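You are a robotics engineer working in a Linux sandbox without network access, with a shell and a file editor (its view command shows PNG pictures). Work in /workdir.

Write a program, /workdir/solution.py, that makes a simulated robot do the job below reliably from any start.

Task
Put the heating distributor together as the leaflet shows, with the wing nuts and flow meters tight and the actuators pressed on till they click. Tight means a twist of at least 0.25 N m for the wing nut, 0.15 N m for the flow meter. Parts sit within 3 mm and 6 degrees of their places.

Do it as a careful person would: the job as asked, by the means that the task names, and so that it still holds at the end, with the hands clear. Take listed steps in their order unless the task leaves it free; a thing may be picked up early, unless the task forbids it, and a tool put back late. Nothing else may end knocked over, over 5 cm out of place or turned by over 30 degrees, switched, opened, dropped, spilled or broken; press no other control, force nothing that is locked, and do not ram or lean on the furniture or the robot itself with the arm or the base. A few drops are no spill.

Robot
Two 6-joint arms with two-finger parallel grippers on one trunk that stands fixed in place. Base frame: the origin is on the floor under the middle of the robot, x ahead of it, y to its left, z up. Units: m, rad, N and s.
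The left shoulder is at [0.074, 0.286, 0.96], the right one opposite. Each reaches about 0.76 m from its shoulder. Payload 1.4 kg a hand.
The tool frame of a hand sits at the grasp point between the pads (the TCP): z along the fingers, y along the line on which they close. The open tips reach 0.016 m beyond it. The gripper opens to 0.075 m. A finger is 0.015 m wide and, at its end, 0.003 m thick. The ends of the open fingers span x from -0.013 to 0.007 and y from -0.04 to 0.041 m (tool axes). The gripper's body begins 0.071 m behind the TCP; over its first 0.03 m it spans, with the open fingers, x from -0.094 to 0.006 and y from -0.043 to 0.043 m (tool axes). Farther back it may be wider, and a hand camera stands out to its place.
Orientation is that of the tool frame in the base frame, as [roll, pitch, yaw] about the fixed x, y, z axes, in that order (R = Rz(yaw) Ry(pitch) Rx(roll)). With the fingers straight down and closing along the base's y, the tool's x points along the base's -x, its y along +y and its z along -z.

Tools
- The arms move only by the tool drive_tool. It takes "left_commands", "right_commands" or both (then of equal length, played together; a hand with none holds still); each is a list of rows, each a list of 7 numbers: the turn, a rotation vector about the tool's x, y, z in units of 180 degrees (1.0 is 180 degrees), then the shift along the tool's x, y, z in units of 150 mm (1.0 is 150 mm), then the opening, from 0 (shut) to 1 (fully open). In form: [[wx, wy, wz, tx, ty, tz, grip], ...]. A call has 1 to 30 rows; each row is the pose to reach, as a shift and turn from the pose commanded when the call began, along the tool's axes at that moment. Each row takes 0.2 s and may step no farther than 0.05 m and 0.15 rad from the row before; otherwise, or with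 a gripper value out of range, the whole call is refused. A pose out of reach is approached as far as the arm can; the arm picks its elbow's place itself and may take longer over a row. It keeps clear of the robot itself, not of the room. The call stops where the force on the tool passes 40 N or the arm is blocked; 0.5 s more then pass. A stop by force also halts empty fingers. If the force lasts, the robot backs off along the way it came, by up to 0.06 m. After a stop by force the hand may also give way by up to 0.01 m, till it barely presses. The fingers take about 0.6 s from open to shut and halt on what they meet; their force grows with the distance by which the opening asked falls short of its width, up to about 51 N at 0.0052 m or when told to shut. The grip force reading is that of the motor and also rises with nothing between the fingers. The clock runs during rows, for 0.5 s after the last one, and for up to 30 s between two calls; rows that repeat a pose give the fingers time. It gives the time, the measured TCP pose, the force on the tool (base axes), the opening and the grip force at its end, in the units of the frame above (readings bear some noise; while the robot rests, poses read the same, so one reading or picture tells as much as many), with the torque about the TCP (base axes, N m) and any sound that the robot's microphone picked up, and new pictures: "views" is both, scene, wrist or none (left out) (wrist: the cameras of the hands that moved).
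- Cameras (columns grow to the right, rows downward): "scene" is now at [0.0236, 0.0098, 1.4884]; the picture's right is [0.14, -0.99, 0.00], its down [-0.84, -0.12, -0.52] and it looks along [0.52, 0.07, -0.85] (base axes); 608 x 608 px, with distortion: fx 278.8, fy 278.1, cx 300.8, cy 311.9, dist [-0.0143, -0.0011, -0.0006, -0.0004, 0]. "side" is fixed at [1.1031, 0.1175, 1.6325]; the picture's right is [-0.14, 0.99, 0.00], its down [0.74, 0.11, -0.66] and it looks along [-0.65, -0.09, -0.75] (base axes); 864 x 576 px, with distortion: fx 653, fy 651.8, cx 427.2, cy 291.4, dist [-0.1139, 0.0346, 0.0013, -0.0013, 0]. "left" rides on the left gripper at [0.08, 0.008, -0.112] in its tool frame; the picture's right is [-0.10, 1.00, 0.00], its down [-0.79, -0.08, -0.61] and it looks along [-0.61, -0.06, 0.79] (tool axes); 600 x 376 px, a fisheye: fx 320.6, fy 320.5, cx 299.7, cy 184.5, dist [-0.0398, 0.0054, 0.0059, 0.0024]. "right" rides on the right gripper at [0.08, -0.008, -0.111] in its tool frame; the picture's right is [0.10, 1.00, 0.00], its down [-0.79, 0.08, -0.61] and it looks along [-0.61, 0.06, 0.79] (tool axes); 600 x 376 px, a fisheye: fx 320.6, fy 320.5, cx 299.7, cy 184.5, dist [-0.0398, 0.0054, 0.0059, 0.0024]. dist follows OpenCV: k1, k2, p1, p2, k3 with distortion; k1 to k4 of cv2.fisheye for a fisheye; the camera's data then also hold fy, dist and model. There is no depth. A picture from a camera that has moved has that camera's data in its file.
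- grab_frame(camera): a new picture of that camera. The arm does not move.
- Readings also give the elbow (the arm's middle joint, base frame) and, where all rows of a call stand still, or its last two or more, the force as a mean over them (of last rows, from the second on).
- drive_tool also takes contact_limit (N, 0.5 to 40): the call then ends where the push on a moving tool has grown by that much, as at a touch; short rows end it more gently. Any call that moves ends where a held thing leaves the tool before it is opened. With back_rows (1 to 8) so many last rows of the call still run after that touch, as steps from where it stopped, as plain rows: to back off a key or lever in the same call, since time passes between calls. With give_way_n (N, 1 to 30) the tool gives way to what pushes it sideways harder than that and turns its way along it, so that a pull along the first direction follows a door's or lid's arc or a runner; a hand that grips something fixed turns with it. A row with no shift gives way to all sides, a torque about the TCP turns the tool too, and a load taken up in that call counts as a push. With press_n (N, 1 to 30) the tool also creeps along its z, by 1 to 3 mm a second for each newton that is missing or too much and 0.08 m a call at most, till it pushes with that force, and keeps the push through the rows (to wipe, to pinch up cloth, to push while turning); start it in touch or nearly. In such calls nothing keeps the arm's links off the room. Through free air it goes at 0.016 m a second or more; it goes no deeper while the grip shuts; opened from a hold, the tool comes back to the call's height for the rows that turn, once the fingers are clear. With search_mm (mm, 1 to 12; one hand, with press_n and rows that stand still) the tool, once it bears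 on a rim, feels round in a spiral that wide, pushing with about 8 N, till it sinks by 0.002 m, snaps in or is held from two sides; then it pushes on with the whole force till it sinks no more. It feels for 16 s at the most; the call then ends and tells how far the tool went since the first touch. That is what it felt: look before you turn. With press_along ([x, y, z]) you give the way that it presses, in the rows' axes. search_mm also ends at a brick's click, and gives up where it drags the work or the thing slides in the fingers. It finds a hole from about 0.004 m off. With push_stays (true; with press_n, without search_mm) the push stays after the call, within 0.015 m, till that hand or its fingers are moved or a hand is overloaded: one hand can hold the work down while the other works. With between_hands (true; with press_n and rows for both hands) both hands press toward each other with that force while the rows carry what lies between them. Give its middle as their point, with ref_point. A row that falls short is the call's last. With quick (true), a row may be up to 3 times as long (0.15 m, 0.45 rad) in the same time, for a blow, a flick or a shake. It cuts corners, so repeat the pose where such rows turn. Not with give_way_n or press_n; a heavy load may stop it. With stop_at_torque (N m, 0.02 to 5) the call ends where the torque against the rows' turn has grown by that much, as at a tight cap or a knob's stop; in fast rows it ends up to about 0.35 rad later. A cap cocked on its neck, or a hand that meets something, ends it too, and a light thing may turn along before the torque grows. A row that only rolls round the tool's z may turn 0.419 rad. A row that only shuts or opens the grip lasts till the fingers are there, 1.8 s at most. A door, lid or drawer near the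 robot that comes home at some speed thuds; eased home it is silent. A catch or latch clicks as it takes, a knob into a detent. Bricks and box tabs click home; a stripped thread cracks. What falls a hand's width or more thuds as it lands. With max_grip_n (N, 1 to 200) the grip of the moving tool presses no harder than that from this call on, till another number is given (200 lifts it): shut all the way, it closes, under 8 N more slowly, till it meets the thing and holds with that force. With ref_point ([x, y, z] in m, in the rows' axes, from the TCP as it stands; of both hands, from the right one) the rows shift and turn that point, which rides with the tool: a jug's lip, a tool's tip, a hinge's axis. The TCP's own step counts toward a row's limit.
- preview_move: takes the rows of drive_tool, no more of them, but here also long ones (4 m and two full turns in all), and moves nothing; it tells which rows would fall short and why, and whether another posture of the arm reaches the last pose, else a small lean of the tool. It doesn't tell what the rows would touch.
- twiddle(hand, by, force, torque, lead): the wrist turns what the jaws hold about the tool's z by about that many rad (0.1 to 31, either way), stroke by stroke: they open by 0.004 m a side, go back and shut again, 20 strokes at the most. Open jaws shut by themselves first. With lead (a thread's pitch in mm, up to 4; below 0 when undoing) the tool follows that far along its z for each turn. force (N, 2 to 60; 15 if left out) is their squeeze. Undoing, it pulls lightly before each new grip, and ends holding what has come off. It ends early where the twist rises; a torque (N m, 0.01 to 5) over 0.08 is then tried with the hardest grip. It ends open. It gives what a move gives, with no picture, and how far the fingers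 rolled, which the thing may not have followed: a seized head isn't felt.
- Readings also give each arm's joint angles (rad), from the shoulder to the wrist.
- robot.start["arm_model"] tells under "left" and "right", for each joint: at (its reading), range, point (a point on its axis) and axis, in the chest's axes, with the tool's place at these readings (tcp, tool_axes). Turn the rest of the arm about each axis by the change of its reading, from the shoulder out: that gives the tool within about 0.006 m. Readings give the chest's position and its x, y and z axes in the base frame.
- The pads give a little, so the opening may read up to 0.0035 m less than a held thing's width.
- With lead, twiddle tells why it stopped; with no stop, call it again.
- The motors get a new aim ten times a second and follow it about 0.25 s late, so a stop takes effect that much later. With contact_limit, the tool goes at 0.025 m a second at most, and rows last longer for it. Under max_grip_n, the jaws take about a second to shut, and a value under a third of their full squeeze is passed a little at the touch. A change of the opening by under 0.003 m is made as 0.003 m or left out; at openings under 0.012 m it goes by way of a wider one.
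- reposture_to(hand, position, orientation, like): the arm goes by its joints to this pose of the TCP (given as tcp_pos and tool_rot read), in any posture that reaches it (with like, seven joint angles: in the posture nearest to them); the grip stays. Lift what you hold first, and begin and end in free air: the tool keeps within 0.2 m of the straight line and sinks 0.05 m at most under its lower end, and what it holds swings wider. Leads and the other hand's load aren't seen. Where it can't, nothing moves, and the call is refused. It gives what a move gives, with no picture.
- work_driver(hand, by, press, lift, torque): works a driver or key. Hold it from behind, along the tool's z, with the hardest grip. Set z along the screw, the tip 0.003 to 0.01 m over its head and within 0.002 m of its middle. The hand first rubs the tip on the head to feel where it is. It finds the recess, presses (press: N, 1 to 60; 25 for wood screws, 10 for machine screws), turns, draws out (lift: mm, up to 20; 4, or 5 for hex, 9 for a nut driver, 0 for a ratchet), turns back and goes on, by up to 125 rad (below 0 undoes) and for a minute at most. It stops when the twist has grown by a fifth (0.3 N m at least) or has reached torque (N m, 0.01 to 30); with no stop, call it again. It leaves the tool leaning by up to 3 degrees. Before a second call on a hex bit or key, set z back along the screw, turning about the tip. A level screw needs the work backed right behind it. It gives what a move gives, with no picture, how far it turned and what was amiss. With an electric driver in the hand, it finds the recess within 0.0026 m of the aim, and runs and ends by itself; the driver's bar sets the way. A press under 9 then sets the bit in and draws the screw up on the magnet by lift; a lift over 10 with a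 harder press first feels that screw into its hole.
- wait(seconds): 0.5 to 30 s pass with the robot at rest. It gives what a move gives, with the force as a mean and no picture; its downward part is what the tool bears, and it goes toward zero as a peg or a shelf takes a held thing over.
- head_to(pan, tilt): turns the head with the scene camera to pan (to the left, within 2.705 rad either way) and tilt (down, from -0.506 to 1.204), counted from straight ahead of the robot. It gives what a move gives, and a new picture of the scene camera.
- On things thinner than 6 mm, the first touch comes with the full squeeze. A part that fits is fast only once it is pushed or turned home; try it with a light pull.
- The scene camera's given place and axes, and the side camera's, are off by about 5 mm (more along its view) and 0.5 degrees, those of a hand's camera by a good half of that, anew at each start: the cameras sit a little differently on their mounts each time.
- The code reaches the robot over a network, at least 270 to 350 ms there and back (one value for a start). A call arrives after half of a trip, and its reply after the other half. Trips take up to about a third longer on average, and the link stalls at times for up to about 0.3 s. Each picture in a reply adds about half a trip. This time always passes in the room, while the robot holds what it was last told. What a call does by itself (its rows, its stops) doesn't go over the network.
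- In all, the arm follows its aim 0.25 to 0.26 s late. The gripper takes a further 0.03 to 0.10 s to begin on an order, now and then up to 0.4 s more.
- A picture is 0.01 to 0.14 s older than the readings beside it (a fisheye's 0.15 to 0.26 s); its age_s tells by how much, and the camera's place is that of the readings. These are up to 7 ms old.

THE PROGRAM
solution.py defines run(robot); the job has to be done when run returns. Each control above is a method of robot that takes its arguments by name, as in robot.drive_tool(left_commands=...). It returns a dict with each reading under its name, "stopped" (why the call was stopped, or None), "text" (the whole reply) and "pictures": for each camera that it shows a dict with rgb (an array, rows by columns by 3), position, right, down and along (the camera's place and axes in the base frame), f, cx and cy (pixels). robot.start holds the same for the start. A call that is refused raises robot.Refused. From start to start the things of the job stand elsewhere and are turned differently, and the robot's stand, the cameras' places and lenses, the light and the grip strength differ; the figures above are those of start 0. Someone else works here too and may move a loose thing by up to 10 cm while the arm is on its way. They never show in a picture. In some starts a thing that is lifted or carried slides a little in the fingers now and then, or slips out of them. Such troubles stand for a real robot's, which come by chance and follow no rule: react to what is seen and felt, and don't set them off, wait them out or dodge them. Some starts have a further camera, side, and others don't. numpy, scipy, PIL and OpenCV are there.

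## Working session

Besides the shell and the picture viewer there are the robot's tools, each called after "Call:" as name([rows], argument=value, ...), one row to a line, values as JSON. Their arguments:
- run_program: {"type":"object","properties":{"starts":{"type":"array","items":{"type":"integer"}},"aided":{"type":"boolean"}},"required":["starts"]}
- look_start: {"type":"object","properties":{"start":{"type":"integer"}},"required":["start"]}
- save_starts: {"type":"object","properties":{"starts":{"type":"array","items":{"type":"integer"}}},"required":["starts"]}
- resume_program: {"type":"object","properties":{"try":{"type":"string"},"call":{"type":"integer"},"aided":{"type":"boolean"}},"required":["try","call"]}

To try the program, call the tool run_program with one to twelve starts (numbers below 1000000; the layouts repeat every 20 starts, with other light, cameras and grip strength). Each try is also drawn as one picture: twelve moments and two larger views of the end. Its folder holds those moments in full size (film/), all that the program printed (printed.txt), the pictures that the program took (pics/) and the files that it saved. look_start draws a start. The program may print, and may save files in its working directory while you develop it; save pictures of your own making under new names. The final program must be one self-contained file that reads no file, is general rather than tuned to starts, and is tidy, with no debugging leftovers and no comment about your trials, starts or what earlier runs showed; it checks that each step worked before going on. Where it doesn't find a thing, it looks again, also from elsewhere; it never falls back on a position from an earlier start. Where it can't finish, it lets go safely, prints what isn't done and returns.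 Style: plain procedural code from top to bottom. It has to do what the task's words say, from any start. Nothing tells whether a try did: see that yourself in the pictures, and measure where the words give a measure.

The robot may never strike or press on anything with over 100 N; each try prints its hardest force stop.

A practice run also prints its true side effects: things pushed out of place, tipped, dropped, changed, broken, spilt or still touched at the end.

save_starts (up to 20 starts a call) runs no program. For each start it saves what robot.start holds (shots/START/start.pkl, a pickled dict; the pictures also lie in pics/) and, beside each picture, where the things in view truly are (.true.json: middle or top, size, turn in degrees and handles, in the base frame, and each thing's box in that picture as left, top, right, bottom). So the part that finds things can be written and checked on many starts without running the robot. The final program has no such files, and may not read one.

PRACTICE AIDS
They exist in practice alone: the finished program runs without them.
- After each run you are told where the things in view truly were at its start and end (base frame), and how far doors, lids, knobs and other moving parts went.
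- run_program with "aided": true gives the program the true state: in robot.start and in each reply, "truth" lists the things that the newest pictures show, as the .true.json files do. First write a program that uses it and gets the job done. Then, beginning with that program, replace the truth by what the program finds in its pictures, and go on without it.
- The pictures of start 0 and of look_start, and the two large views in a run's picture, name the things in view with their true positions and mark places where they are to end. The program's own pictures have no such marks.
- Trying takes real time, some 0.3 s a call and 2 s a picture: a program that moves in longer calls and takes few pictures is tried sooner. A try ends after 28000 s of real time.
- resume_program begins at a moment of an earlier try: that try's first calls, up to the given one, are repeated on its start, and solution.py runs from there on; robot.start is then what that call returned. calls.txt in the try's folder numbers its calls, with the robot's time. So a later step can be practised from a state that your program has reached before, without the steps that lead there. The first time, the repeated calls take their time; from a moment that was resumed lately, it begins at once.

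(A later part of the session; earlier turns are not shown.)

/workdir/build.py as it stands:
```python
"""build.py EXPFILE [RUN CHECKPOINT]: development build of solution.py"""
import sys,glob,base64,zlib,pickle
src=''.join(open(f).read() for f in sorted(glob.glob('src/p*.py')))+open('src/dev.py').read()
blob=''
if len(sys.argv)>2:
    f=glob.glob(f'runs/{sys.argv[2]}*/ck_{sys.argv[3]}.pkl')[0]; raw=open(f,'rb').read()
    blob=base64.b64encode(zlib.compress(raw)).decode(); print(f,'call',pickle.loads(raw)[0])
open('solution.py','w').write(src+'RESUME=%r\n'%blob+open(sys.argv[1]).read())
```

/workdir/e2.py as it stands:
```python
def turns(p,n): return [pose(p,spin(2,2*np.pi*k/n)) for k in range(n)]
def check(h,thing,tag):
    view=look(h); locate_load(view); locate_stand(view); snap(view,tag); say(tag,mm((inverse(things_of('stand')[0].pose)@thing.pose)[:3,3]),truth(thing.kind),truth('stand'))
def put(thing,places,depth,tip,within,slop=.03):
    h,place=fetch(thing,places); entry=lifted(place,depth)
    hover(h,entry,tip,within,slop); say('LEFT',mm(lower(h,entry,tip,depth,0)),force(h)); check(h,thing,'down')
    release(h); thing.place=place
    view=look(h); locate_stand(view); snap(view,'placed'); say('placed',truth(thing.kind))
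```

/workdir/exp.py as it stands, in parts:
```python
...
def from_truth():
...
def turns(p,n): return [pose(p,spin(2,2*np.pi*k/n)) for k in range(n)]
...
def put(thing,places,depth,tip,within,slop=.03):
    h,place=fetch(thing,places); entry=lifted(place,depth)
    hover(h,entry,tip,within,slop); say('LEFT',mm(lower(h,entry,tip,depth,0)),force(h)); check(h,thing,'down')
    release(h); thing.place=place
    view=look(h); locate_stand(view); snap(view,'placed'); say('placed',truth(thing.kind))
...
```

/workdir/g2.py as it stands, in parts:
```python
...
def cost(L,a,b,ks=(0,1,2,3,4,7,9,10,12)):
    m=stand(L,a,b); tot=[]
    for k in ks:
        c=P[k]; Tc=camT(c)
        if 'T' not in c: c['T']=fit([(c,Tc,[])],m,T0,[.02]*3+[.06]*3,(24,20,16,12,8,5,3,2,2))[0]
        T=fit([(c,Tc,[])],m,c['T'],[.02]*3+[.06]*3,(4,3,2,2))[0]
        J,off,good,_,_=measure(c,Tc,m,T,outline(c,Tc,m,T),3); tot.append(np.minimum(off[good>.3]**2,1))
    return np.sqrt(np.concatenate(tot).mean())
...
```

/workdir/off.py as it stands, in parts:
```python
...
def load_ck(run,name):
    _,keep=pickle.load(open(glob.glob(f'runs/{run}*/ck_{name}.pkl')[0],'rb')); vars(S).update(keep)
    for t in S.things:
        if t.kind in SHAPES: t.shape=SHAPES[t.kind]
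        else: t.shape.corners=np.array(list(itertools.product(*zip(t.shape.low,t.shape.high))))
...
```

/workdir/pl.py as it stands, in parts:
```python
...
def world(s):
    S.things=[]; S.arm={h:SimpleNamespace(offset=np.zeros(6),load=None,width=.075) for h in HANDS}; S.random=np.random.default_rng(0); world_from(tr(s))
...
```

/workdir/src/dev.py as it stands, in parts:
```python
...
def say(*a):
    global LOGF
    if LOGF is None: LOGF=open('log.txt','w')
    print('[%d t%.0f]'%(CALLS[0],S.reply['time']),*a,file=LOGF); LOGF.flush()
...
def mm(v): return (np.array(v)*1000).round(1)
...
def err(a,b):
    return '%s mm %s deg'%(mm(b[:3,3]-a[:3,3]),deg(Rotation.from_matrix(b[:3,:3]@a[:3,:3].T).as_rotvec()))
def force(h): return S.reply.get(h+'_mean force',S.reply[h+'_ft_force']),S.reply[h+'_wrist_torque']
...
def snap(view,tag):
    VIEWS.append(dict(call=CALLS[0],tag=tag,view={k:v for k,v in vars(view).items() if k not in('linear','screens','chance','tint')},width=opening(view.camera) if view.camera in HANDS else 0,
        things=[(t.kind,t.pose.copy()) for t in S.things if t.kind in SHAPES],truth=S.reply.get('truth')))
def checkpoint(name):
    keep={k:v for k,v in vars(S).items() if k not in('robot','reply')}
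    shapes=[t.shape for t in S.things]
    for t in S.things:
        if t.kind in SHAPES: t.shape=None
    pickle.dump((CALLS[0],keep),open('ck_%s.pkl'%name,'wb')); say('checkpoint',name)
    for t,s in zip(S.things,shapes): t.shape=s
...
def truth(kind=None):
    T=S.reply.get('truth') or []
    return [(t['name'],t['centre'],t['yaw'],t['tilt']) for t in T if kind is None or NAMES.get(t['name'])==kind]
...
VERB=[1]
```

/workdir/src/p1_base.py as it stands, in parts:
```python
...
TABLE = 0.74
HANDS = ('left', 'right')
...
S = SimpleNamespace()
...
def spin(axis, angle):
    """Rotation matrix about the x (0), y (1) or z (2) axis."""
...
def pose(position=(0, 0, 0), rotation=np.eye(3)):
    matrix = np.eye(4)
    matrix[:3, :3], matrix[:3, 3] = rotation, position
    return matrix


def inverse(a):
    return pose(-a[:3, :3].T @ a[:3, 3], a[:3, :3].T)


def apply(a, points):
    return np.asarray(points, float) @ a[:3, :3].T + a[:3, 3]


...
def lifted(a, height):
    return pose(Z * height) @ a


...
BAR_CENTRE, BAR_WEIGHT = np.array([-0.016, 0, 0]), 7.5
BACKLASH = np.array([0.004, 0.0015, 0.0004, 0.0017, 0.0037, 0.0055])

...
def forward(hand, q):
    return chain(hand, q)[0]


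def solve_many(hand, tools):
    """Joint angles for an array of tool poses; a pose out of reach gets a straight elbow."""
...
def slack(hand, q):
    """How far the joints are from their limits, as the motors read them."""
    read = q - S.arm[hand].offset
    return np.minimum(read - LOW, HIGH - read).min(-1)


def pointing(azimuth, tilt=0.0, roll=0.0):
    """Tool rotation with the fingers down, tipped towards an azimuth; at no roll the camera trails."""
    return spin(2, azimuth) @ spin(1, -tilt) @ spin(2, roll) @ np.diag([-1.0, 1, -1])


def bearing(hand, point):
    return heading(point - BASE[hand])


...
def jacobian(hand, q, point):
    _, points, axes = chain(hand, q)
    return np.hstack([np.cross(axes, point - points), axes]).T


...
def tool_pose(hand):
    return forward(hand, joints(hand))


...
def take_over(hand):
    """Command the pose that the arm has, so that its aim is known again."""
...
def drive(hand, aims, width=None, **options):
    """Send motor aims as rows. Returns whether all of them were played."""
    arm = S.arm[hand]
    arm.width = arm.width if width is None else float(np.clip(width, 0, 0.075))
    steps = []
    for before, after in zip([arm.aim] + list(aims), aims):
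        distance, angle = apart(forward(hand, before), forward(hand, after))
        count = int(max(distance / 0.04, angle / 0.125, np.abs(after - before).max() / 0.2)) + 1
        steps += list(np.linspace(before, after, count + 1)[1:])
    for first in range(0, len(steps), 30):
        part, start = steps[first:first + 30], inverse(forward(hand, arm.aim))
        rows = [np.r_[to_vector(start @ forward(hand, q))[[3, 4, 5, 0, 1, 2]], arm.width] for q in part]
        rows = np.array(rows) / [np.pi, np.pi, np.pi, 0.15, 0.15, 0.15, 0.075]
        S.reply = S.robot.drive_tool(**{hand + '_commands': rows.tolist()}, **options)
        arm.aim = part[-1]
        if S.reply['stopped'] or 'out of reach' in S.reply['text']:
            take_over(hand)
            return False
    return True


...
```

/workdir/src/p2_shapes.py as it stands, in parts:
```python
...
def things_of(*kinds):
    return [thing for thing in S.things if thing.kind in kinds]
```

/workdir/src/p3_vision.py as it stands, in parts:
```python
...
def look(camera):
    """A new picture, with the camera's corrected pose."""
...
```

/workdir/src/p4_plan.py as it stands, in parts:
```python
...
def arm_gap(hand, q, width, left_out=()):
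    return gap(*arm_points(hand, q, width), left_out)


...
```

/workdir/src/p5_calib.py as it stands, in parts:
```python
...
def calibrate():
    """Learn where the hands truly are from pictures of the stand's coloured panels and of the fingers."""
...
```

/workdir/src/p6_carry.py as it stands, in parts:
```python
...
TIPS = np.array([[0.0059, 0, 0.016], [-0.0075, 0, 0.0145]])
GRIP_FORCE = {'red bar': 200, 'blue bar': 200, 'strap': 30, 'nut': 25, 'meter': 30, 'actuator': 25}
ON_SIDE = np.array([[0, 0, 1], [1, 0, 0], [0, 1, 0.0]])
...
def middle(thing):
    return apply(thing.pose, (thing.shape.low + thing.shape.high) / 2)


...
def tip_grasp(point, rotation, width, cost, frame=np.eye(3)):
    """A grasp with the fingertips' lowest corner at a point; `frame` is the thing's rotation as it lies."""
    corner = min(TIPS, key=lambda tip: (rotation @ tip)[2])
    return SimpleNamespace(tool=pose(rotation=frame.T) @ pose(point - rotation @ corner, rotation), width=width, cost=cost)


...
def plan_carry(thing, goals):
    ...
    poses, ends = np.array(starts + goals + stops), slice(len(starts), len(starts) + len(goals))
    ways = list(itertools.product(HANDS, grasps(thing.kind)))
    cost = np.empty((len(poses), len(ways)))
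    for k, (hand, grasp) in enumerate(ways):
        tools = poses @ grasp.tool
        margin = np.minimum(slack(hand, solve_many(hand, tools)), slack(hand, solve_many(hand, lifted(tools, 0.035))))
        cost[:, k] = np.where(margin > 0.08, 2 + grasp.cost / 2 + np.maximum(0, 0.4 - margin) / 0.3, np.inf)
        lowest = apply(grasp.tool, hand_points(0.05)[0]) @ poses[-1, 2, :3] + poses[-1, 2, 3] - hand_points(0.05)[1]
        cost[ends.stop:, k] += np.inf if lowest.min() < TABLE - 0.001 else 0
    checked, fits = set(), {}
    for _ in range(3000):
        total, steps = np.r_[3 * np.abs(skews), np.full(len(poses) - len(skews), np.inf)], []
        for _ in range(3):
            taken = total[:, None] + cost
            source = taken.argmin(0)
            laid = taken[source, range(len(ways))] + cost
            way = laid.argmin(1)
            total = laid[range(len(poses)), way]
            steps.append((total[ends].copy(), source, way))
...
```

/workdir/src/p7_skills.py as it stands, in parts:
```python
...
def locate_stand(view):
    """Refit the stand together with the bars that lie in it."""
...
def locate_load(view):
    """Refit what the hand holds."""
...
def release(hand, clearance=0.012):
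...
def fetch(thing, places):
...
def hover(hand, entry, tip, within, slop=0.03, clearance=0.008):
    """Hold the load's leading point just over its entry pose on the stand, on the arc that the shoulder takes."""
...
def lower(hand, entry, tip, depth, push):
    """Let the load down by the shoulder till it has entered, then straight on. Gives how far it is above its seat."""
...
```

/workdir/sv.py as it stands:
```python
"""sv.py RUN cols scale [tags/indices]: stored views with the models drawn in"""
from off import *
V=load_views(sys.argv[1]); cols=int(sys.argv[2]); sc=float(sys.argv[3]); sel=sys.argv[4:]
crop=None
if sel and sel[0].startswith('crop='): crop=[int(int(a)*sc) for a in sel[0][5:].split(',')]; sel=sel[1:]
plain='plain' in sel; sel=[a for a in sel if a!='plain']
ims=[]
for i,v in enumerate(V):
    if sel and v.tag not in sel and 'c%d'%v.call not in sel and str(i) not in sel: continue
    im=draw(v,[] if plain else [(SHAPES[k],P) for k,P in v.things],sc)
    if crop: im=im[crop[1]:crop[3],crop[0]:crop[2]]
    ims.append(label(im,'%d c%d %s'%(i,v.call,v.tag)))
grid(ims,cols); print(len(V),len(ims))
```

Call:
resume_program(try="013_start5", call=45)

```text
start 5: the program ran to its end; ended at 277 s after 146 calls; force stops 0; side effects: none; picture: runs/018_start5/film.png
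truly, at the start (base frame, m): distributor stand middle [0.44, 0.36, 0.793], turned -90.0 degrees; red flow bar middle [0.427, 0.666, 0.788], turned 1.0 degrees; blue return bar middle [0.425, 0.754, 0.788], turned 1.0 degrees; clamp strap middle [0.46, 0.556, 0.747], turned 105.0 degrees; clamp strap middle [0.249, 0.259, 0.747], turned 7.0 degrees; wing nut middle [0.474, 0.187, 0.748], turned 38.0 degrees; wing nut middle [0.461, -0.073, 0.748], turned 108.0 degrees; flow meter middle [0.234, 0.421, 0.753], turned -122.0 degrees; valve actuator middle [0.483, 0.108, 0.76], turned 54.0 degrees; flow meter middle [0.323, 0.08, 0.753], turned 175.0 degrees; valve actuator middle [0.231, 0.123, 0.76], turned -45.0 degrees; flow meter middle [0.233, -0.012, 0.753], turned -145.0 degrees; valve actuator middle [0.585, 0.066, 0.76], turned 93.0 degrees; meter holder middle [0.368, 0.066, 0.751], turned -102.0 degrees; thumb screw middle [0.3, -0.195, 0.762], turned -90.0 degrees; thumb screw middle [0.3, -0.237, 0.762], turned -90.0 degrees
truly, at the end (base frame, m): distributor stand middle [0.44, 0.36, 0.793], turned -90.0 degrees; red flow bar middle [0.427, 0.666, 0.788], turned 1.0 degrees; blue return bar middle [0.425, 0.754, 0.788], turned 1.0 degrees; clamp strap middle [0.46, 0.556, 0.747], turned 105.0 degrees; clamp strap middle [0.249, 0.259, 0.747], turned 7.0 degrees; wing nut middle [0.474, 0.187, 0.748], turned 38.0 degrees; wing nut middle [0.461, -0.073, 0.748], turned 108.0 degrees; flow meter middle [0.234, 0.421, 0.753], turned -122.0 degrees; valve actuator middle [0.483, 0.108, 0.76], turned 54.0 degrees; flow meter middle [0.323, 0.08, 0.753], turned 175.0 degrees; valve actuator middle [0.231, 0.123, 0.76], turned -45.0 degrees; flow meter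 middle [0.233, -0.012, 0.753], turned -145.0 degrees; valve actuator middle [0.585, 0.066, 0.76], turned 93.0 degrees; meter holder middle [0.368, 0.066, 0.751], turned -102.0 degrees; cable entry plate middle [0.275, -0.505, 0.753], turned -90.0 degrees; distributor leaflet middle [0.68, 0.373, 0.873], turned -88.0 degrees
```

```bash
cd /workdir; cat > t.py <<'E'
from off import *
load_ck('013','cal'); h='left'; arm=S.arm[h]
D=pickle.load(open(glob.glob('runs/018*/id3.pkl')[0],'rb'))
for key,g in itertools.groupby(D,key=lambda d:d[:2]):
    g=list(g); j=key[1]; q0=g[0][3]+arm.offset
    M=arm.mount@g[0][6]; T0=forward(h,q0)
    J=jacobian(h,q0,T0[:3,3]); print(key,'share',round(g[0][5],2))
    st=T0@M@inverse(g[0][4])
    rows=[]
    for d in g:
        T=st@d[4]@inverse(M); v=np.r_[T[:3,3]-T0[:3,3],Rotation.from_matrix(T[:3,:3]@T0[:3,:3].T).as_rotvec()]
        v-=J@((d[3]-g[0][3])*(np.arange(6)!=j))
        # weight by the fit's information
        A=np.zeros((6,6)); R=st[:3,:3].T; r=st[:3,3]-T0[:3,3]
        A[:3,:3]=R; A[3:,3:]=R; A[:3,3:]=-R@np.array([[0,-r[2],r[1]],[r[2],0,-r[0]],[-r[1],r[0],0]])
        W=A.T@d[7]@A; t=(J[:,j]@W@v)/(J[:,j]@W@J[:,j])
        rows.append((d[2]-g[0][2],d[3][j]-g[0][3][j],t,t-(d[3][j]-g[0][3][j])))
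    print(mm(np.array(rows).T))
E
python3 t.py
```

```text
(0.0, 4) share 0.79
[[  0.  -34.4 -42.4 -50.4 -58.4 -24.  -16.   -8.    0. ]
 [  0.  -12.  -19.  -26.1 -31.2 -26.1 -21.1  -7.8   0.1]
 [ -0.   -9.1 -16.4 -21.7 -27.4 -28.3 -21.3  -6.6  -0.4]
 [ -0.    2.9   2.6   4.5   3.8  -2.3  -0.1   1.2  -0.5]]
(0.0, 3) share 0.79
[[  0.  -37.  -45.  -53.  -61.  -24.  -16.   -8.    0. ]
 [  0.  -11.3 -28.8 -39.3 -43.8 -30.3 -19.1  -7.6   3.8]
 [  0.   -8.3 -26.7 -37.5 -41.7 -28.  -19.3  -8.1   4. ]
 [  0.    3.    2.1   1.8   2.1   2.3  -0.2  -0.5   0.3]]
(0.0, 0) share 0.8
[[  0.  -12.2 -16.2 -20.2 -24.2 -12.   -8.   -4.    0. ]
 [  0.   -4.7  -6.5  -9.3 -12.2  -8.4  -7.   -6.2  -0.7]
 [  0.    0.1  -0.1  -3.1  -5.9  -6.   -6.   -5.6  -0.1]
 [  0.    4.7   6.4   6.2   6.2   2.3   0.9   0.6   0.5]]
(0.0, 5) share 0.81
[[  0.  -34.  -46.  -58.  -70.  -36.  -24.  -12.    0. ]
 [  0.   -8.  -18.7 -33.6 -43.8 -35.2 -22.6  -9.8   1.6]
 [ -0.   -8.6 -18.2 -32.4 -43.7 -34.3 -21.6  -8.    1.9]
 [ -0.   -0.7   0.5   1.2   0.1   0.9   1.1   1.8   0.3]]
(0.8, 4) share 0.85
[[  0.  -34.4 -42.4 -50.4 -58.4 -24.  -16.   -8.    0. ]
 [  0.   -6.9 -15.2 -22.8 -27.9 -25.6 -18.  -13.4  -0.9]
 [  0.   -6.9 -13.4 -22.5 -27.5 -31.9 -22.2 -18.6  -3.5]
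 [  0.    0.    1.8   0.3   0.4  -6.2  -4.2  -5.2  -2.6]]
(0.8, 3) share 0.87
[[  0.  -37.  -45.  -53.  -61.  -24.  -16.   -8.    0. ]
 [  0.   -4.4  -5.4 -13.8 -28.3 -28.  -18.8  -9.2   4.2]
 [  0.   -4.4  -4.8 -13.2 -28.3 -28.6 -19.6  -9.4   6.9]
 [  0.   -0.    0.6   0.6   0.   -0.6  -0.8  -0.1   2.7]]
(0.8, 0) share 0.88
[[  0.  -12.2 -16.2 -20.2 -24.2 -12.   -8.   -4.    0. ]
 [  0.   -5.   -4.6  -7.9 -14.9  -9.3  -8.5  -6.3   1.1]
 [ -0.   -0.1   0.7  -2.   -9.   -8.5  -8.   -5.7   1.3]
 [ -0.    5.    5.2   5.9   5.9   0.8   0.5   0.6   0.3]]
(0.8, 5) share 0.88
[[  0.  -34.  -46.  -58.  -70.  -36.  -24.  -12.    0. ]
 [  0.   -9.9 -23.6 -33.2 -48.8 -37.5 -23.6 -11.2   2. ]
 [  0.   -9.4 -22.8 -32.7 -48.4 -36.3 -22.5 -10.4   2.4]
 [  0.    0.5   0.8   0.5   0.4   1.1   1.1   0.8   0.4]]
```

```bash
cd /workdir; python3 - <<'E'
p=open('src/p1_base.py').read()
p=p.replace("BACKLASH = np.array([0.004, 0.0015, 0.0004, 0.0017, 0.0037, 0.0055])","BACKLASH = np.array([0.0029, 0.001, 0.0004, 0.0008, 0.0023, 0.0008])")
p=p.replace('''    arm.width = arm.width if width is None else float(np.clip(width, 0, 0.075))
    steps = []
''','''    steps = [] if width is None or abs(width - arm.width) < 0.001 else [arm.aim]
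    arm.width = arm.width if width is None else float(np.clip(width, 0, 0.075))
''')
open('src/p1_base.py','w').write(p)
p=open('src/p6_carry.py').read()
p=p.replace("""        cost[ends.stop:, k] += np.inf if lowest.min() < TABLE - 0.001 else 0
""","""        cost[ends.stop:, k] += np.inf if lowest.min() < TABLE - 0.001 else 0
        cost[ends, k] += 20 * np.maximum(0, np.arccos(np.clip(-tools[ends, 2, 2], -1, 1)) - 0.9)
""")
p=p.replace("GRIP_FORCE = {'red bar': 200, 'blue bar': 200, 'strap': 30, 'nut': 25, 'meter': 30, 'actuator': 25}","GRIP_FORCE = {'red bar': 200, 'blue bar': 200, 'strap': 200, 'nut': 30, 'meter': 40, 'actuator': 40}")
open('src/p6_carry.py','w').write(p)
E
cat > src/p8_screw.py <<'E'


# ---------------------------------------------------------------- screwing

TURNING_GRIPS = {'nut': [(0.004, 0.052)], 'meter': [(0.019, 0.035), (0.04, 0.024)], 'actuator': [(0.038, 0.049)]}


def grip_at(base, azimuth, tilt, height):
    """Tool pose for an upright part; with a negative tilt the camera is on top."""
    rotation = pointing(azimuth + np.pi * (tilt < 0), tilt)
    point = base + Z * height + 0.011 * rotation[:, 2] * [1, 1, 0] + 0.006 * np.cos(tilt) * rotation[:, 0] * [1, 1, 0] * (tilt >= 0)
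    return tip_grasp(point, rotation, 0, 0).tool


def plan_stroke(thing, bases):
    """The widest sweep round an upright part that is free at all of its heights."""
    best, step = None, np.radians(6)
    for hand, tilt, (height, width) in itertools.product(HANDS, np.radians([0, 15, 25, 35, 42, 50, 57, 65, -25, -40, -55]),
                                                         TURNING_GRIPS[thing.kind]):
        azimuths = bearing(hand, bases[0]) + step * np.arange(-25, 26)
        qs = solve_many(hand, np.array([[grip_at(base, azimuth, tilt, height) for base in bases] for azimuth in azimuths]))
        free, run = slack(hand, qs).min(1) > 0.12, 0
        for k, azimuth in enumerate(azimuths):
            if best and min(free.sum() * step, np.pi) - 0.3 * abs(tilt) - 10 * height < best.score:
                break
            run = run + 1 if free[k] and all(arm_gap(hand, q, width, [thing]) > 0.001 for q in qs[k]) else 0
            sweep = min((run - 1) * step, np.pi)
            if run > 1 and (best is None or sweep - 0.3 * abs(tilt) - 10 * height > best.score):
                best = SimpleNamespace(hand=hand, tilt=tilt, height=height, width=width, first=azimuth, sweep=sweep,
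                                       score=sweep - 0.3 * abs(tilt) - 10 * height)
    return best
E
cat > e3.py <<'E'
def main():
    VERB[0]=0; from_truth(); calibrate(); checkpoint('cal')
    for kind,y in(('red bar',.055),('blue bar',-.055)):
        put(things_of(kind)[0],turns((0,y,0.0625),1),0.02,np.zeros(3),0.001,.02 if 'red' in kind else .06)
    checkpoint('bars')
    put(things_of('strap')[1],turns((.1055,0,.068),2),.027,np.array([0,0,.011]),.0005)
    checkpoint('strap')
E
cat > t.py <<'E'
from pl import *
for s in (5,0,3,6,9,13):
    world(s); st=things_of('stand')[0]
    for k,y in(('red bar',.055),('blue bar',-.055)): things_of(k)[0].pose=st.pose@pose((0,y,.0625))
    for th,x in zip(things_of('strap'),(-.1055,.1055)): th.pose=st.pose@pose((x,0,.068))
    row=[]; t0=time.time()
    for kind,ps in(('nut',[(x,0,.106,.083) for x in(-.1055,.1055)]),('meter',[(x,.055,.09,.079) for x in(-.05,0,.05)])):
        for th,p in zip(things_of(kind),ps):
            b=plan_stroke(th,[apply(st.pose,(p[0],p[1],z)) for z in p[2:]]); th.pose=st.pose@pose((p[0],p[1],p[3]))
            row.append(b and '%s:%s t%.0f h%.0f sw%.0f'%(kind[0],b.hand[0],np.degrees(b.tilt),b.height*1000,np.degrees(b.sweep)))
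    print(s,st.pose[:2,3],row,'%.0fs'%(time.time()-t0))
E
python3 t.py; cat e1.py e2.py e3.py > exp.py; python3 build.py exp.py
```

```text
5 [0.44 0.36] ['n:l t0 h4 sw180', 'n:l t0 h4 sw180', 'm:l t0 h19 sw180', 'm:l t15 h19 sw180', 'm:l t15 h19 sw180'] 1s
0 [0.54 0.06] ['n:l t15 h4 sw180', 'n:r t42 h4 sw144', 'm:l t50 h19 sw132', 'm:l t50 h40 sw120', 'm:r t50 h19 sw96'] 2s
3 [0.501 0.206] ['n:l t0 h4 sw180', 'n:l t15 h4 sw180', 'm:l t15 h19 sw168', 'm:l t15 h19 sw168', 'm:l t15 h19 sw144'] 1s
6 [0.537 0.224] ['n:l t15 h4 sw180', 'n:l t25 h4 sw156', 'm:l t42 h19 sw156', 'm:l t42 h40 sw144', 'm:l t42 h40 sw132'] 2s
9 [0.54 0.06] ['n:l t15 h4 sw180', 'n:r t42 h4 sw144', 'm:l t50 h19 sw132', 'm:l t50 h40 sw120', 'm:r t50 h19 sw96'] 2s
13 [0.513 0.208] ['n:l t0 h4 sw180', 'n:l t15 h4 sw168', 'm:l t15 h19 sw168', 'm:l t35 h40 sw156', 'm:l t35 h40 sw144'] 2s
```

Call:
run_program(starts=[45], aided=true)

```text
start 45: the program ran to its end; ended at 295 s after 135 calls; force stops 0; side effects: none; picture: runs/019_start45/film.png
truly, at the start (base frame, m): distributor stand middle [0.44, 0.36, 0.793], turned -90.0 degrees; red flow bar middle [0.427, 0.666, 0.788], turned 1.0 degrees; blue return bar middle [0.425, 0.754, 0.788], turned 1.0 degrees; clamp strap middle [0.46, 0.556, 0.747], turned 105.0 degrees; clamp strap middle [0.249, 0.259, 0.747], turned 7.0 degrees; wing nut middle [0.474, 0.187, 0.748], turned 38.0 degrees; wing nut middle [0.461, -0.073, 0.748], turned 108.0 degrees; flow meter middle [0.234, 0.421, 0.753], turned -122.0 degrees; valve actuator middle [0.483, 0.108, 0.76], turned 54.0 degrees; flow meter middle [0.323, 0.08, 0.753], turned 175.0 degrees; valve actuator middle [0.231, 0.123, 0.76], turned -45.0 degrees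; flow meter middle [0.233, -0.012, 0.753], turned -145.0 degrees; valve actuator middle [0.585, 0.066, 0.76], turned 93.0 degrees; meter holder middle [0.368, 0.066, 0.751], turned -102.0 degrees; thumb screw middle [0.3, -0.195, 0.762], turned -90.0 degrees; thumb screw middle [0.3, -0.237, 0.762], turned -90.0 degrees
truly, at the end (base frame, m): distributor stand middle [0.44, 0.36, 0.793], turned -90.0 degrees; red flow bar middle [0.495, 0.377, 0.804], turned -90.0 degrees; blue return bar middle [0.385, 0.378, 0.804], turned -90.0 degrees; clamp strap middle [0.46, 0.556, 0.747], turned 105.0 degrees; clamp strap middle [0.445, 0.256, 0.843], turned 94.0 degrees; wing nut middle [0.474, 0.187, 0.748], turned 38.0 degrees; wing nut middle [0.461, -0.073, 0.748], turned 108.0 degrees; flow meter middle [0.234, 0.421, 0.753], turned -122.0 degrees; valve actuator middle [0.483, 0.108, 0.76], turned 54.0 degrees; flow meter middle [0.323, 0.08, 0.753], turned 175.0 degrees; valve actuator middle [0.231, 0.123, 0.76], turned -45.0 degrees; flow meter middle [0.233, -0.012, 0.753], turned -145.0 degrees; valve actuator middle [0.585, 0.066, 0.76], turned 93.0 degrees; meter holder middle [0.368, 0.066, 0.751], turned -102.0 degrees; distributor leaflet middle [0.68, 0.373, 0.873], turned -88.0 degrees; cable entry plate middle [0.275, -0.505, 0.753], turned -90.0 degrees
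```

```bash
cd /workdir; cut -c1-220 runs/019*/log.txt | grep -v "load 0"
```

```text
[45 t135] checkpoint cal
[45 t135] plan red bar left 1 0 0.034 20.0 [0.4976 0.3546 0.8025]
[47 t140] locate red bar 0.63 166 [ 2.4 -3.8 -4.2] mm [ 0.8 -0.1 -0.5] deg
[49 t143] locate red bar 0.56 155 [-1.   0.   0.6] mm [ 1.5  0.4 -0.1] deg
[51 t147] at grasp [ 0.9  0.1 -1.1] mm [-0.2 -0.5 -0.1] deg
[52 t149] closed 0.0338 56.6 ([-3.4, -3.2, -0.1], [-0.04, 0.01, 0.03])
[56 t158] stand 0.99 166 [-0.5  3.5  0.8] mm [-0.1  0.1  0.2] deg [0.6 0.1 0.3 3.5 4.7 3.1]
[56 t158] hover [  0.5   8.  -17.1] mm [-2.3  1.1  0.5] deg [('red flow bar', [0.498, 0.372, 0.844], -91.0, 1)]
[62 t166] stand 0.93 174 [ 0.3 -1.7 -0.3] mm [ 0.2 -0.  -0.3] deg [0.3 0.1 0.2 3.2 2.  2. ]
[62 t166] hover [ 0.7 -2.9  0. ] mm [-0.   0.3  0. ] deg [('red flow bar', [0.497, 0.382, 0.824], -90.0, 1)]
[70 t176] stand 0.94 173 [ 0.5 -0.7 -0.2] mm [-0.  -0.1 -0. ] deg [0.3 0.1 0.2 3.2 2.  1.9]
[70 t176] hover [ 0.5 -1.6  0.4] mm [-0.4  0.3 -0.5] deg [('red flow bar', [0.497, 0.38, 0.825], -90.0, 2)]
[76 t187] LEFT 8.6 ([1.4, -0.3, 2.0], [0.43, -0.07, -0.21])
[77 t187] stand 0.97 181 [-0.8  0.1  0.1] mm [-0.   0.1  0.2] deg [0.2 0.1 0.2 2.7 1.7 1.8]
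[77 t187] down [ 0.6 55.1 70.3] [('red flow bar', [0.495, 0.378, 0.806], -90.0, 2)] [('distributor stand', [0.44, 0.36, 0.793], -90.0, 0)]
[81 t193] stand 0.69 329 [-1.7 -0.1  0.1] mm [-0.3  0.6  0. ] deg [0.3 0.1 0.2 1.1 1.7 1.4]
[81 t193] placed [('red flow bar', [0.495, 0.377, 0.804], -90.0, 0)]
[81 t193] plan blue bar left 1 0 0.027 39.4 [0.3861 0.3573 0.8037]
[84 t205] locate blue bar 0.48 193 [ 5.2 -1.5 -1.6] mm [ 1.7  0.1 -0.5] deg
[87 t209] locate blue bar 0.4 160 [-0.4 -0.4  0. ] mm [ 0.1 -0.1  0.1] deg
[89 t213] at grasp [ 0.5  0.8 -0.6] mm [ 0.1 -0.2  0. ] deg
[90 t215] closed 0.0271 57.0 ([-3.5, -2.5, -0.9], [0.13, -0.07, -0.02])
[95 t226] stand 0.92 54 [3.4 0.9 1.5] mm [ 0.4 -0.7 -0.4] deg [ 1.7  2.8  2.2 12.  12.3 16. ]
[95 t226] hover [ -0.7   0.3 -16.6] mm [0.6 3.7 0. ] deg [('blue return bar', [0.389, 0.379, 0.848], -91.0, 2)]
[100 t234] stand 0.66 167 [ 0.4 -1.4 -0.8] mm [0.4 0.5 0.5] deg [0.2 0.4 0.3 4.3 2.6 4.4]
[100 t234] hover [ 0.8 -1.8 -0.4] mm [1.1 0.7 0.8] deg [('blue return bar', [0.388, 0.38, 0.832], -91.0, 2)]
[104 t242] LEFT 1.3 ([-1.4, -1.3, -0.2], [0.09, 0.12, 0.15])
[105 t242] stand 0.57 176 [-1.4 -0.2 -0. ] mm [-0.1 -0.5  0.1] deg [0.1 0.4 0.2 2.7 2.  2.7]
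[105 t242] down [ -0.9 -53.6  64.2] [('blue return bar', [0.386, 0.378, 0.805], -90.0, 4)] [('distributor stand', [0.44, 0.36, 0.793], -90.0, 0)]
[109 t248] stand 0.58 438 [-1.  -0.7 -1.6] mm [-0.5  0.3 -0.3] deg [0.1 0.3 0.1 1.7 1.2 1.6]
[109 t248] placed [('blue return bar', [0.385, 0.378, 0.804], -90.0, 0)]
[109 t248] checkpoint bars
[109 t248] plan strap left 1 0.0 0.022 0.3 [0.4407 0.2495 0.8078]
[111 t255] locate strap 0.61 65 [-2.6  3.  -1.7] mm [-0.1 -0.  -1.4] deg
[114 t259] locate strap 0.61 65 [1. 1. 0.] mm [0.1 0.  0.2] deg
[116 t262] at grasp [ 0.  -0.1 -1.4] mm [-0.6 -0.2  0.1] deg
[117 t264] closed 0.0214 57.2 ([1.0, -1.7, 0.2], [0.07, -0.02, 0.03])
[121 t273] stand 0.71 453 [ 0.8 -0.4  0.6] mm [-0.6 -0.3 -0.1] deg [0.3 0.2 0.3 1.9 2.7 1.3]
[121 t273] hover [  3.5  -1.4 -12.1] mm [-0.7 -0.8  0.4] deg [('clamp strap', [0.46, 0.556, 0.747], 105.0, 0), ('clamp strap', [0.444, 0.256, 0.868], 90.0, 2)]
[124 t277] stand 0.73 455 [ 0.4 -0.   0.2] mm [ 0.1 -0.  -0.1] deg [0.3 0.1 0.3 1.9 2.4 1.3]
[124 t277] hover [ 0.5 -0.4 -0.1] mm [ 0.3  0.6 -0.3] deg [('clamp strap', [0.46, 0.556, 0.747], 105.0, 0), ('clamp strap', [0.447, 0.255, 0.856], 90.0, 2)]
[130 t289] LEFT 22.7 ([5.6, 0.4, 15.3], [0.03, 0.11, 0.04])
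[131 t289] stand 0.74 431 [ 0.8 -0.3 -1.2] mm [-0.2 -0.2  0. ] deg [0.3 0.1 0.3 1.7 2.5 1.2]
[131 t289] down [105.1  -1.4  90.8] [('clamp strap', [0.46, 0.556, 0.747], 105.0, 0), ('clamp strap', [0.444, 0.255, 0.844], 90.0, 2)] [('distributor stand', [0.44, 0.36, 0.793], -90.0, 0)]
[135 t295] stand 0.73 526 [0.1 0.8 0.8] mm [ 0.3 -0.   0.2] deg [0.3 0.2 0.3 2.2 2.3 1.2]
[135 t295] placed [('clamp strap', [0.46, 0.556, 0.747], 105.0, 0), ('clamp strap', [0.445, 0.256, 0.843], 94.0, 17)]
[135 t295] checkpoint strap
```

```bash
cd /workdir; grep "load 0" runs/019*/log.txt | tail -5 | cut -c1-200;  python3 sv.py 019 3 2.6 crop=200,0,400,300 c111 c114 c124 c131 c135 c119
```

```text
[105 t242] load 0.49 194 [ 0.3  0.3 -0.1] mm [-0.1  0.2 -0.1] deg [0.2 0.1 0.2 2.3 7.7 1.7]
[119 t266] load 0.63 43 [ 0.1 -1.   1.3] mm [ 0.1 -1.4 -0.4] deg [ 3.   0.2  1.4 10.  29.2  5. ]
[121 t273] load 0.61 37 [ 0.1  1.  -0. ] mm [-0.1  0.2  0.3] deg [ 1.   0.2  1.2 10.  30.5  5.6]
[124 t277] load 0.6 36 [ 0.   0.  -0.9] mm [ 0.  -0.6  0.1] deg [ 3.   0.2  1.3 10.  29.6  5.2]
[131 t289] load 0.53 33 [-0.   0.3  0.9] mm [-0.   0.3 -0.1] deg [ 3.   0.2  1.3 10.  31.1  5.5]
22 6
```

View /workdir/v/a.png

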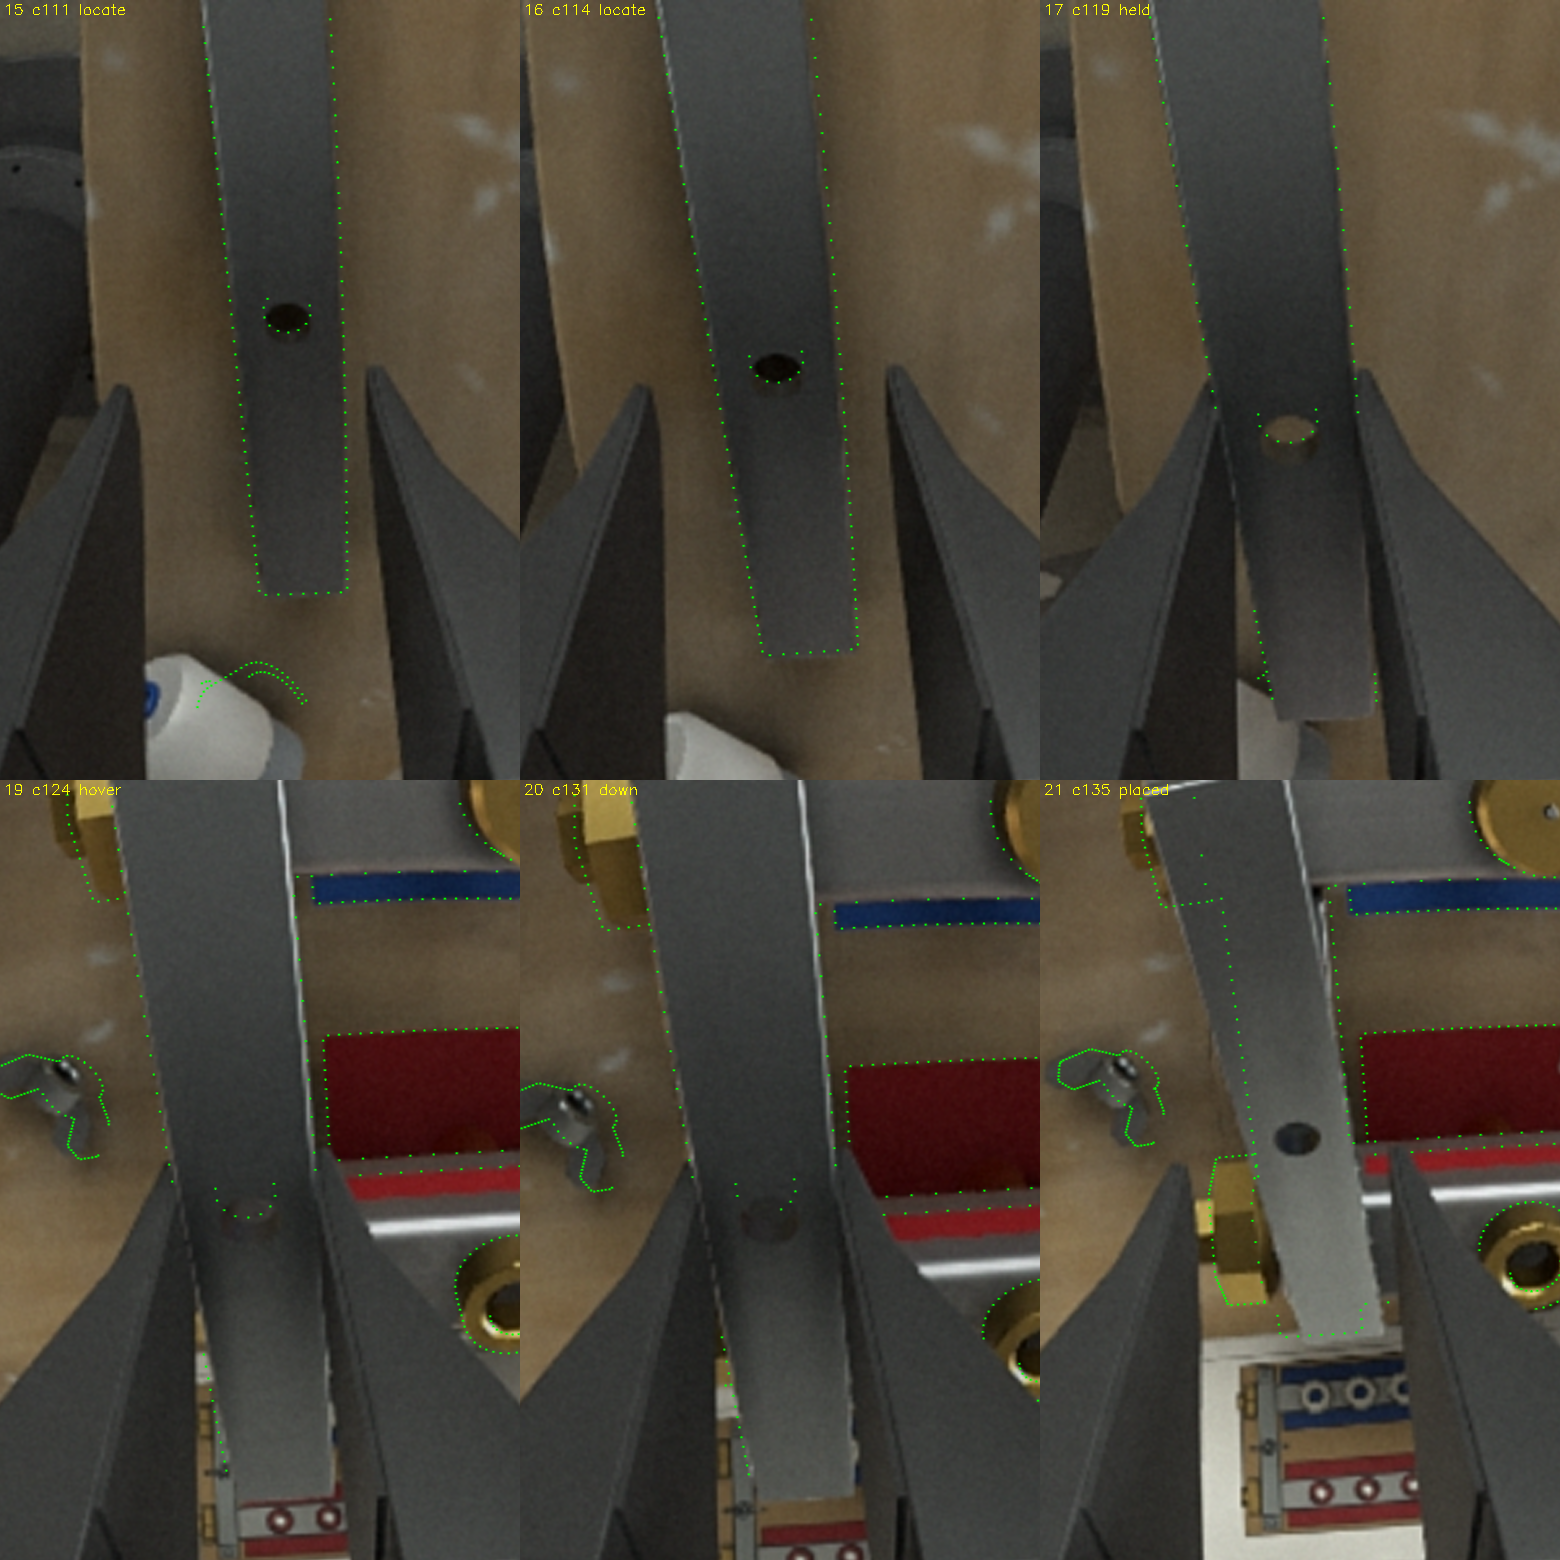

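```bash
cd /workdir; cat > e2.py <<'E'
def turns(p,n): return [pose(p,spin(2,2*np.pi*k/n)) for k in range(n)]
def check(h,thing,tag):
    view=look(h); locate_load(view); locate_stand(view); snap(view,tag); say(tag,mm((inverse(things_of('stand')[0].pose)@thing.pose)[:3,3]),near(thing),truth('stand'))
def near(thing):
    return min(truth(thing.kind),key=lambda t:np.linalg.norm(np.array(t[1])-middle(thing)),default=None)
def put(thing,places,depth,tip,within,slop=.03):
    h,place=fetch(thing,places); entry=lifted(place,depth)
    hover(h,entry,tip,within,slop); say('LEFT',mm(lower(h,entry,tip,depth,0)),force(h)); check(h,thing,'down')
    release(h); thing.place=place
    view=look(h); locate_stand(view); snap(view,'placed'); say('placed',truth(thing.kind))
def search(h,mmm,n):
    arm=S.arm[h]; T=tool_pose(h)
    S.reply=S.robot.drive_tool(**{h+'_commands':[[0]*6+[0]]*3},press_n=n,search_mm=mmm,press_along=(-T[2,:3]).tolist())
    say('searched',err(T,tool_pose(h)),force(h)); take_over(h); say('taken',err(T,tool_pose(h)),force(h))
E
cat > e3.py <<'E'
def main():
    VERB[0]=0
    th=things_of('strap')[1]; h,place=fetch(th,turns((.1055,0,.068),2)); entry=lifted(place,.027); tip=np.array([0,0,.011])
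    hover(h,entry,tip,.0005); say('LEFT',mm(lower(h,entry,tip,.002,0)),force(h)); check(h,th,'down')
    search(h,7,10); check(h,th,'searched'); checkpoint('searched')
    release(h); th.place=place
    view=look(h); locate_stand(view); snap(view,'placed'); say('placed',near(th)); checkpoint('strap')
    th=things_of('nut')[0]; h,place=fetch(th,turns((.1055,0,.083),24)); entry=lifted(place,.023); tip=np.zeros(3)
    hover(h,entry,tip,.0005); checkpoint('nuthover')
E
cat e1.py e2.py e3.py > exp.py; python3 build.py exp.py 019 bars
```

```text
runs/019_start45/ck_bars.pkl call 109
```

Call:
resume_program(try="019_start45", call=109, aided=true)

```text
start 45: the program ran to its end; ended at 325 s after 32 calls; force stops 0; side effects: none; picture: runs/020_start45/film.png
truly, at the start (base frame, m): distributor stand middle [0.44, 0.36, 0.793], turned -90.0 degrees; red flow bar middle [0.427, 0.666, 0.788], turned 1.0 degrees; blue return bar middle [0.425, 0.754, 0.788], turned 1.0 degrees; clamp strap middle [0.46, 0.556, 0.747], turned 105.0 degrees; clamp strap middle [0.249, 0.259, 0.747], turned 7.0 degrees; wing nut middle [0.474, 0.187, 0.748], turned 38.0 degrees; wing nut middle [0.461, -0.073, 0.748], turned 108.0 degrees; flow meter middle [0.234, 0.421, 0.753], turned -122.0 degrees; valve actuator middle [0.483, 0.108, 0.76], turned 54.0 degrees; flow meter middle [0.323, 0.08, 0.753], turned 175.0 degrees; valve actuator middle [0.231, 0.123, 0.76], turned -45.0 degrees; flow meter middle [0.233, -0.012, 0.753], turned -145.0 degrees; valve actuator middle [0.585, 0.066, 0.76], turned 93.0 degrees; meter holder middle [0.368, 0.066, 0.751], turned -102.0 degrees; thumb screw middle [0.3, -0.195, 0.762], turned -90.0 degrees; thumb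 screw middle [0.3, -0.237, 0.762], turned -90.0 degrees
truly, at the end (base frame, m): distributor stand middle [0.44, 0.36, 0.793], turned -90.0 degrees; red flow bar middle [0.495, 0.377, 0.804], turned -90.0 degrees; blue return bar middle [0.385, 0.378, 0.804], turned -90.0 degrees; clamp strap middle [0.46, 0.556, 0.747], turned 105.0 degrees; clamp strap middle [0.505, 0.258, 0.825], turned 88.0 degrees; wing nut middle [0.485, 0.19, 0.748], turned 37.0 degrees; wing nut middle [0.461, -0.073, 0.748], turned 108.0 degrees; flow meter middle [0.234, 0.421, 0.753], turned -122.0 degrees; valve actuator middle [0.483, 0.108, 0.76], turned 54.0 degrees; flow meter middle [0.323, 0.08, 0.753], turned 175.0 degrees; valve actuator middle [0.231, 0.123, 0.76], turned -45.0 degrees; flow meter middle [0.233, -0.012, 0.753], turned -145.0 degrees; valve actuator middle [0.585, 0.066, 0.76], turned 93.0 degrees; meter holder middle [0.368, 0.066, 0.751], turned -102.0 degrees; distributor leaflet middle [0.68, 0.373, 0.873], turned -88.0 degrees; cable entry plate middle [0.275, -0.505, 0.753], turned -90.0 degrees
Traceback (most recent call last):
  File "solution.py", line 1191, in run
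    main()
    ~~~~^^
  File "solution.py", line 1248, in main
    th=things_of('nut')[0]; h,place=fetch(th,turns((.1055,0,.083),24)); entry=lifted(place,.023); tip=np.zeros(3)
                                    ~~~~~^^^^^^^^^^^^^^^^^^^^^^^^^^^^^
  File "solution.py", line 1068, in fetch
    pick(plan, thing)
    ~~~~^^^^^^^^^^^^^
  File "solution.py", line 1034, in pick
    raise Setback('the fingers missed the ' + thing.kind)
<run_path>.Setback: the fingers missed the nut
```

```bash
cd /workdir; cut -c1-420 runs/020*/log.txt | grep -v "stand 0"
```

```text
[109 t248] plan strap left 1 0.0 0.022 0.3 [0.4407 0.2495 0.8078]
[111 t254] locate strap 0.71 77 [-2.2  0.1 -2.4] mm [ 0.1 -0.  -1.5] deg
[114 t258] locate strap 0.6 63 [0.2 3.9 1. ] mm [-0.   0.   0.1] deg
[116 t262] at grasp [ 0.1  0.1 -0.9] mm [-0.4 -0.2  0. ] deg
[117 t264] closed 0.0214 56.5 ([-1.3, -0.3, 0.0], [0.0, -0.05, 0.01])
[119 t266] load 0.46 36 [ 0.  -1.1  1. ] mm [ 0.1 -1.1 -0.4] deg [ 3.   0.3  1.4 10.  28.9  4.8]
[121 t273] load 0.59 37 [-0.4  1.4  0.5] mm [-0.1 -0.   0.4] deg [ 1.3  0.2  1.2 10.  30.5  5.6]
[121 t273] hover [  3.9  -1.3 -10.4] mm [-0.6 -0.6  0.5] deg [('clamp strap', [0.46, 0.556, 0.747], 105.0, 0), ('clamp strap', [0.443, 0.256, 0.867], 90.0, 1)]
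[125 t278] load 0.55 34 [ 0.  -0.2  0.1] mm [ 0.  -0.  -0.1] deg [ 3.   0.2  1.4 10.  31.4  5.4]
[125 t278] hover [ 0.5 -0.4  2.3] mm [-0.2 -0.1 -0.4] deg [('clamp strap', [0.46, 0.556, 0.747], 105.0, 0), ('clamp strap', [0.447, 0.255, 0.854], 90.0, 1)]
[126 t282] LEFT 1.1 ([-1.35, -0.31, -0.12], [-0.01, 0.08, -0.03])
[127 t282] load 0.52 33 [0.2 0.2 0.6] mm [-0.   0.5 -0.1] deg [ 1.5  0.2  1.3  9.9 30.1  5.4]
[127 t282] down [105.3   0.4  93.4] ('clamp strap', [0.446, 0.255, 0.848], 90.0, 2) [('distributor stand', [0.44, 0.36, 0.793], -90.0, 0)]
[128 t282]    >> drive_tool {'press_n': 10, 'search_mm': 7, 'press_along': [-0.024815098861181384, 0.003850062282708194, 0.9996846442198305]} None | left joints allow a turn about the tool's z of: [2.094, -1.92] / the left tool went since the first touch: [0.0005, 0.0001, -0.0002]
[128 t300] searched [ 3.4 -2.1 -4.9] mm [ 0.   2.2 -0.4] deg ([-0.34, -0.22, 8.04], [-0.1, -0.01, 0.0])
[129 t301] taken [ 2.8 -1.6 -3.8] mm [ 0.   2.2 -0.3] deg ([-0.2, -0.1, 1.4], [0.01, 0.0, 0.0])
[130 t301] load 0.53 34 [ 0.   0.  -0.1] mm [-0.   0.1  0. ] deg [ 3.   0.2  1.2  9.9 30.2  5.3]
[130 t301] searched [105.2   2.3  90. ] ('clamp strap', [0.448, 0.255, 0.844], 90.0, 4) [('distributor stand', [0.44, 0.36, 0.793], -90.0, 0)]
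[130 t301] checkpoint searched
[134 t307] placed ('clamp strap', [0.505, 0.258, 0.825], 88.0, 18)
[134 t307] checkpoint strap
[134 t307] plan nut left 2 -0.5 0.042 0.0 [0.3045 0.5095 0.748 ]
[136 t315] locate nut 0.66 63 [ 0.1 -2.9 -0.6] mm [ 0.  -0.1 -0.2] deg
[138 t318] locate nut 0.65 59 [-0.7 -0.1 -0.3] mm [ 0.1 -0.   0.1] deg
[139 t320] at grasp [ 0.6 -0.4  2. ] mm [-0.1 -0.2 -0.3] deg
[140 t324] closed 0.0101 27.4 ([-2.0, 0.9, 0.0], [0.01, -0.04, 0.01])
[141 t325] Traceback (most recent call last):
  File "solution.py", line 1191, in run
    main()
    ~~~~^^
  File "solution.py", line 1248, in main
    th=things_of('nut')[0]; h,place=fetch(th,turns((.1055,0,.083),24)); entry=lifted(place,.023); tip=np.zeros(3)
                                    ~~~~~^^^^^^^^^^^^^^^^^^^^^^^^^^^^^
  File "solution.py", line 1068, in fetch
    pick(plan, thing)
    ~~~~^^^^^^^^^^^^^
  File "solution.py", line 1034, in pick
    raise Setback('the fingers missed the ' + thing.kind)
<run_path>.Setback: the fingers missed the nut
```

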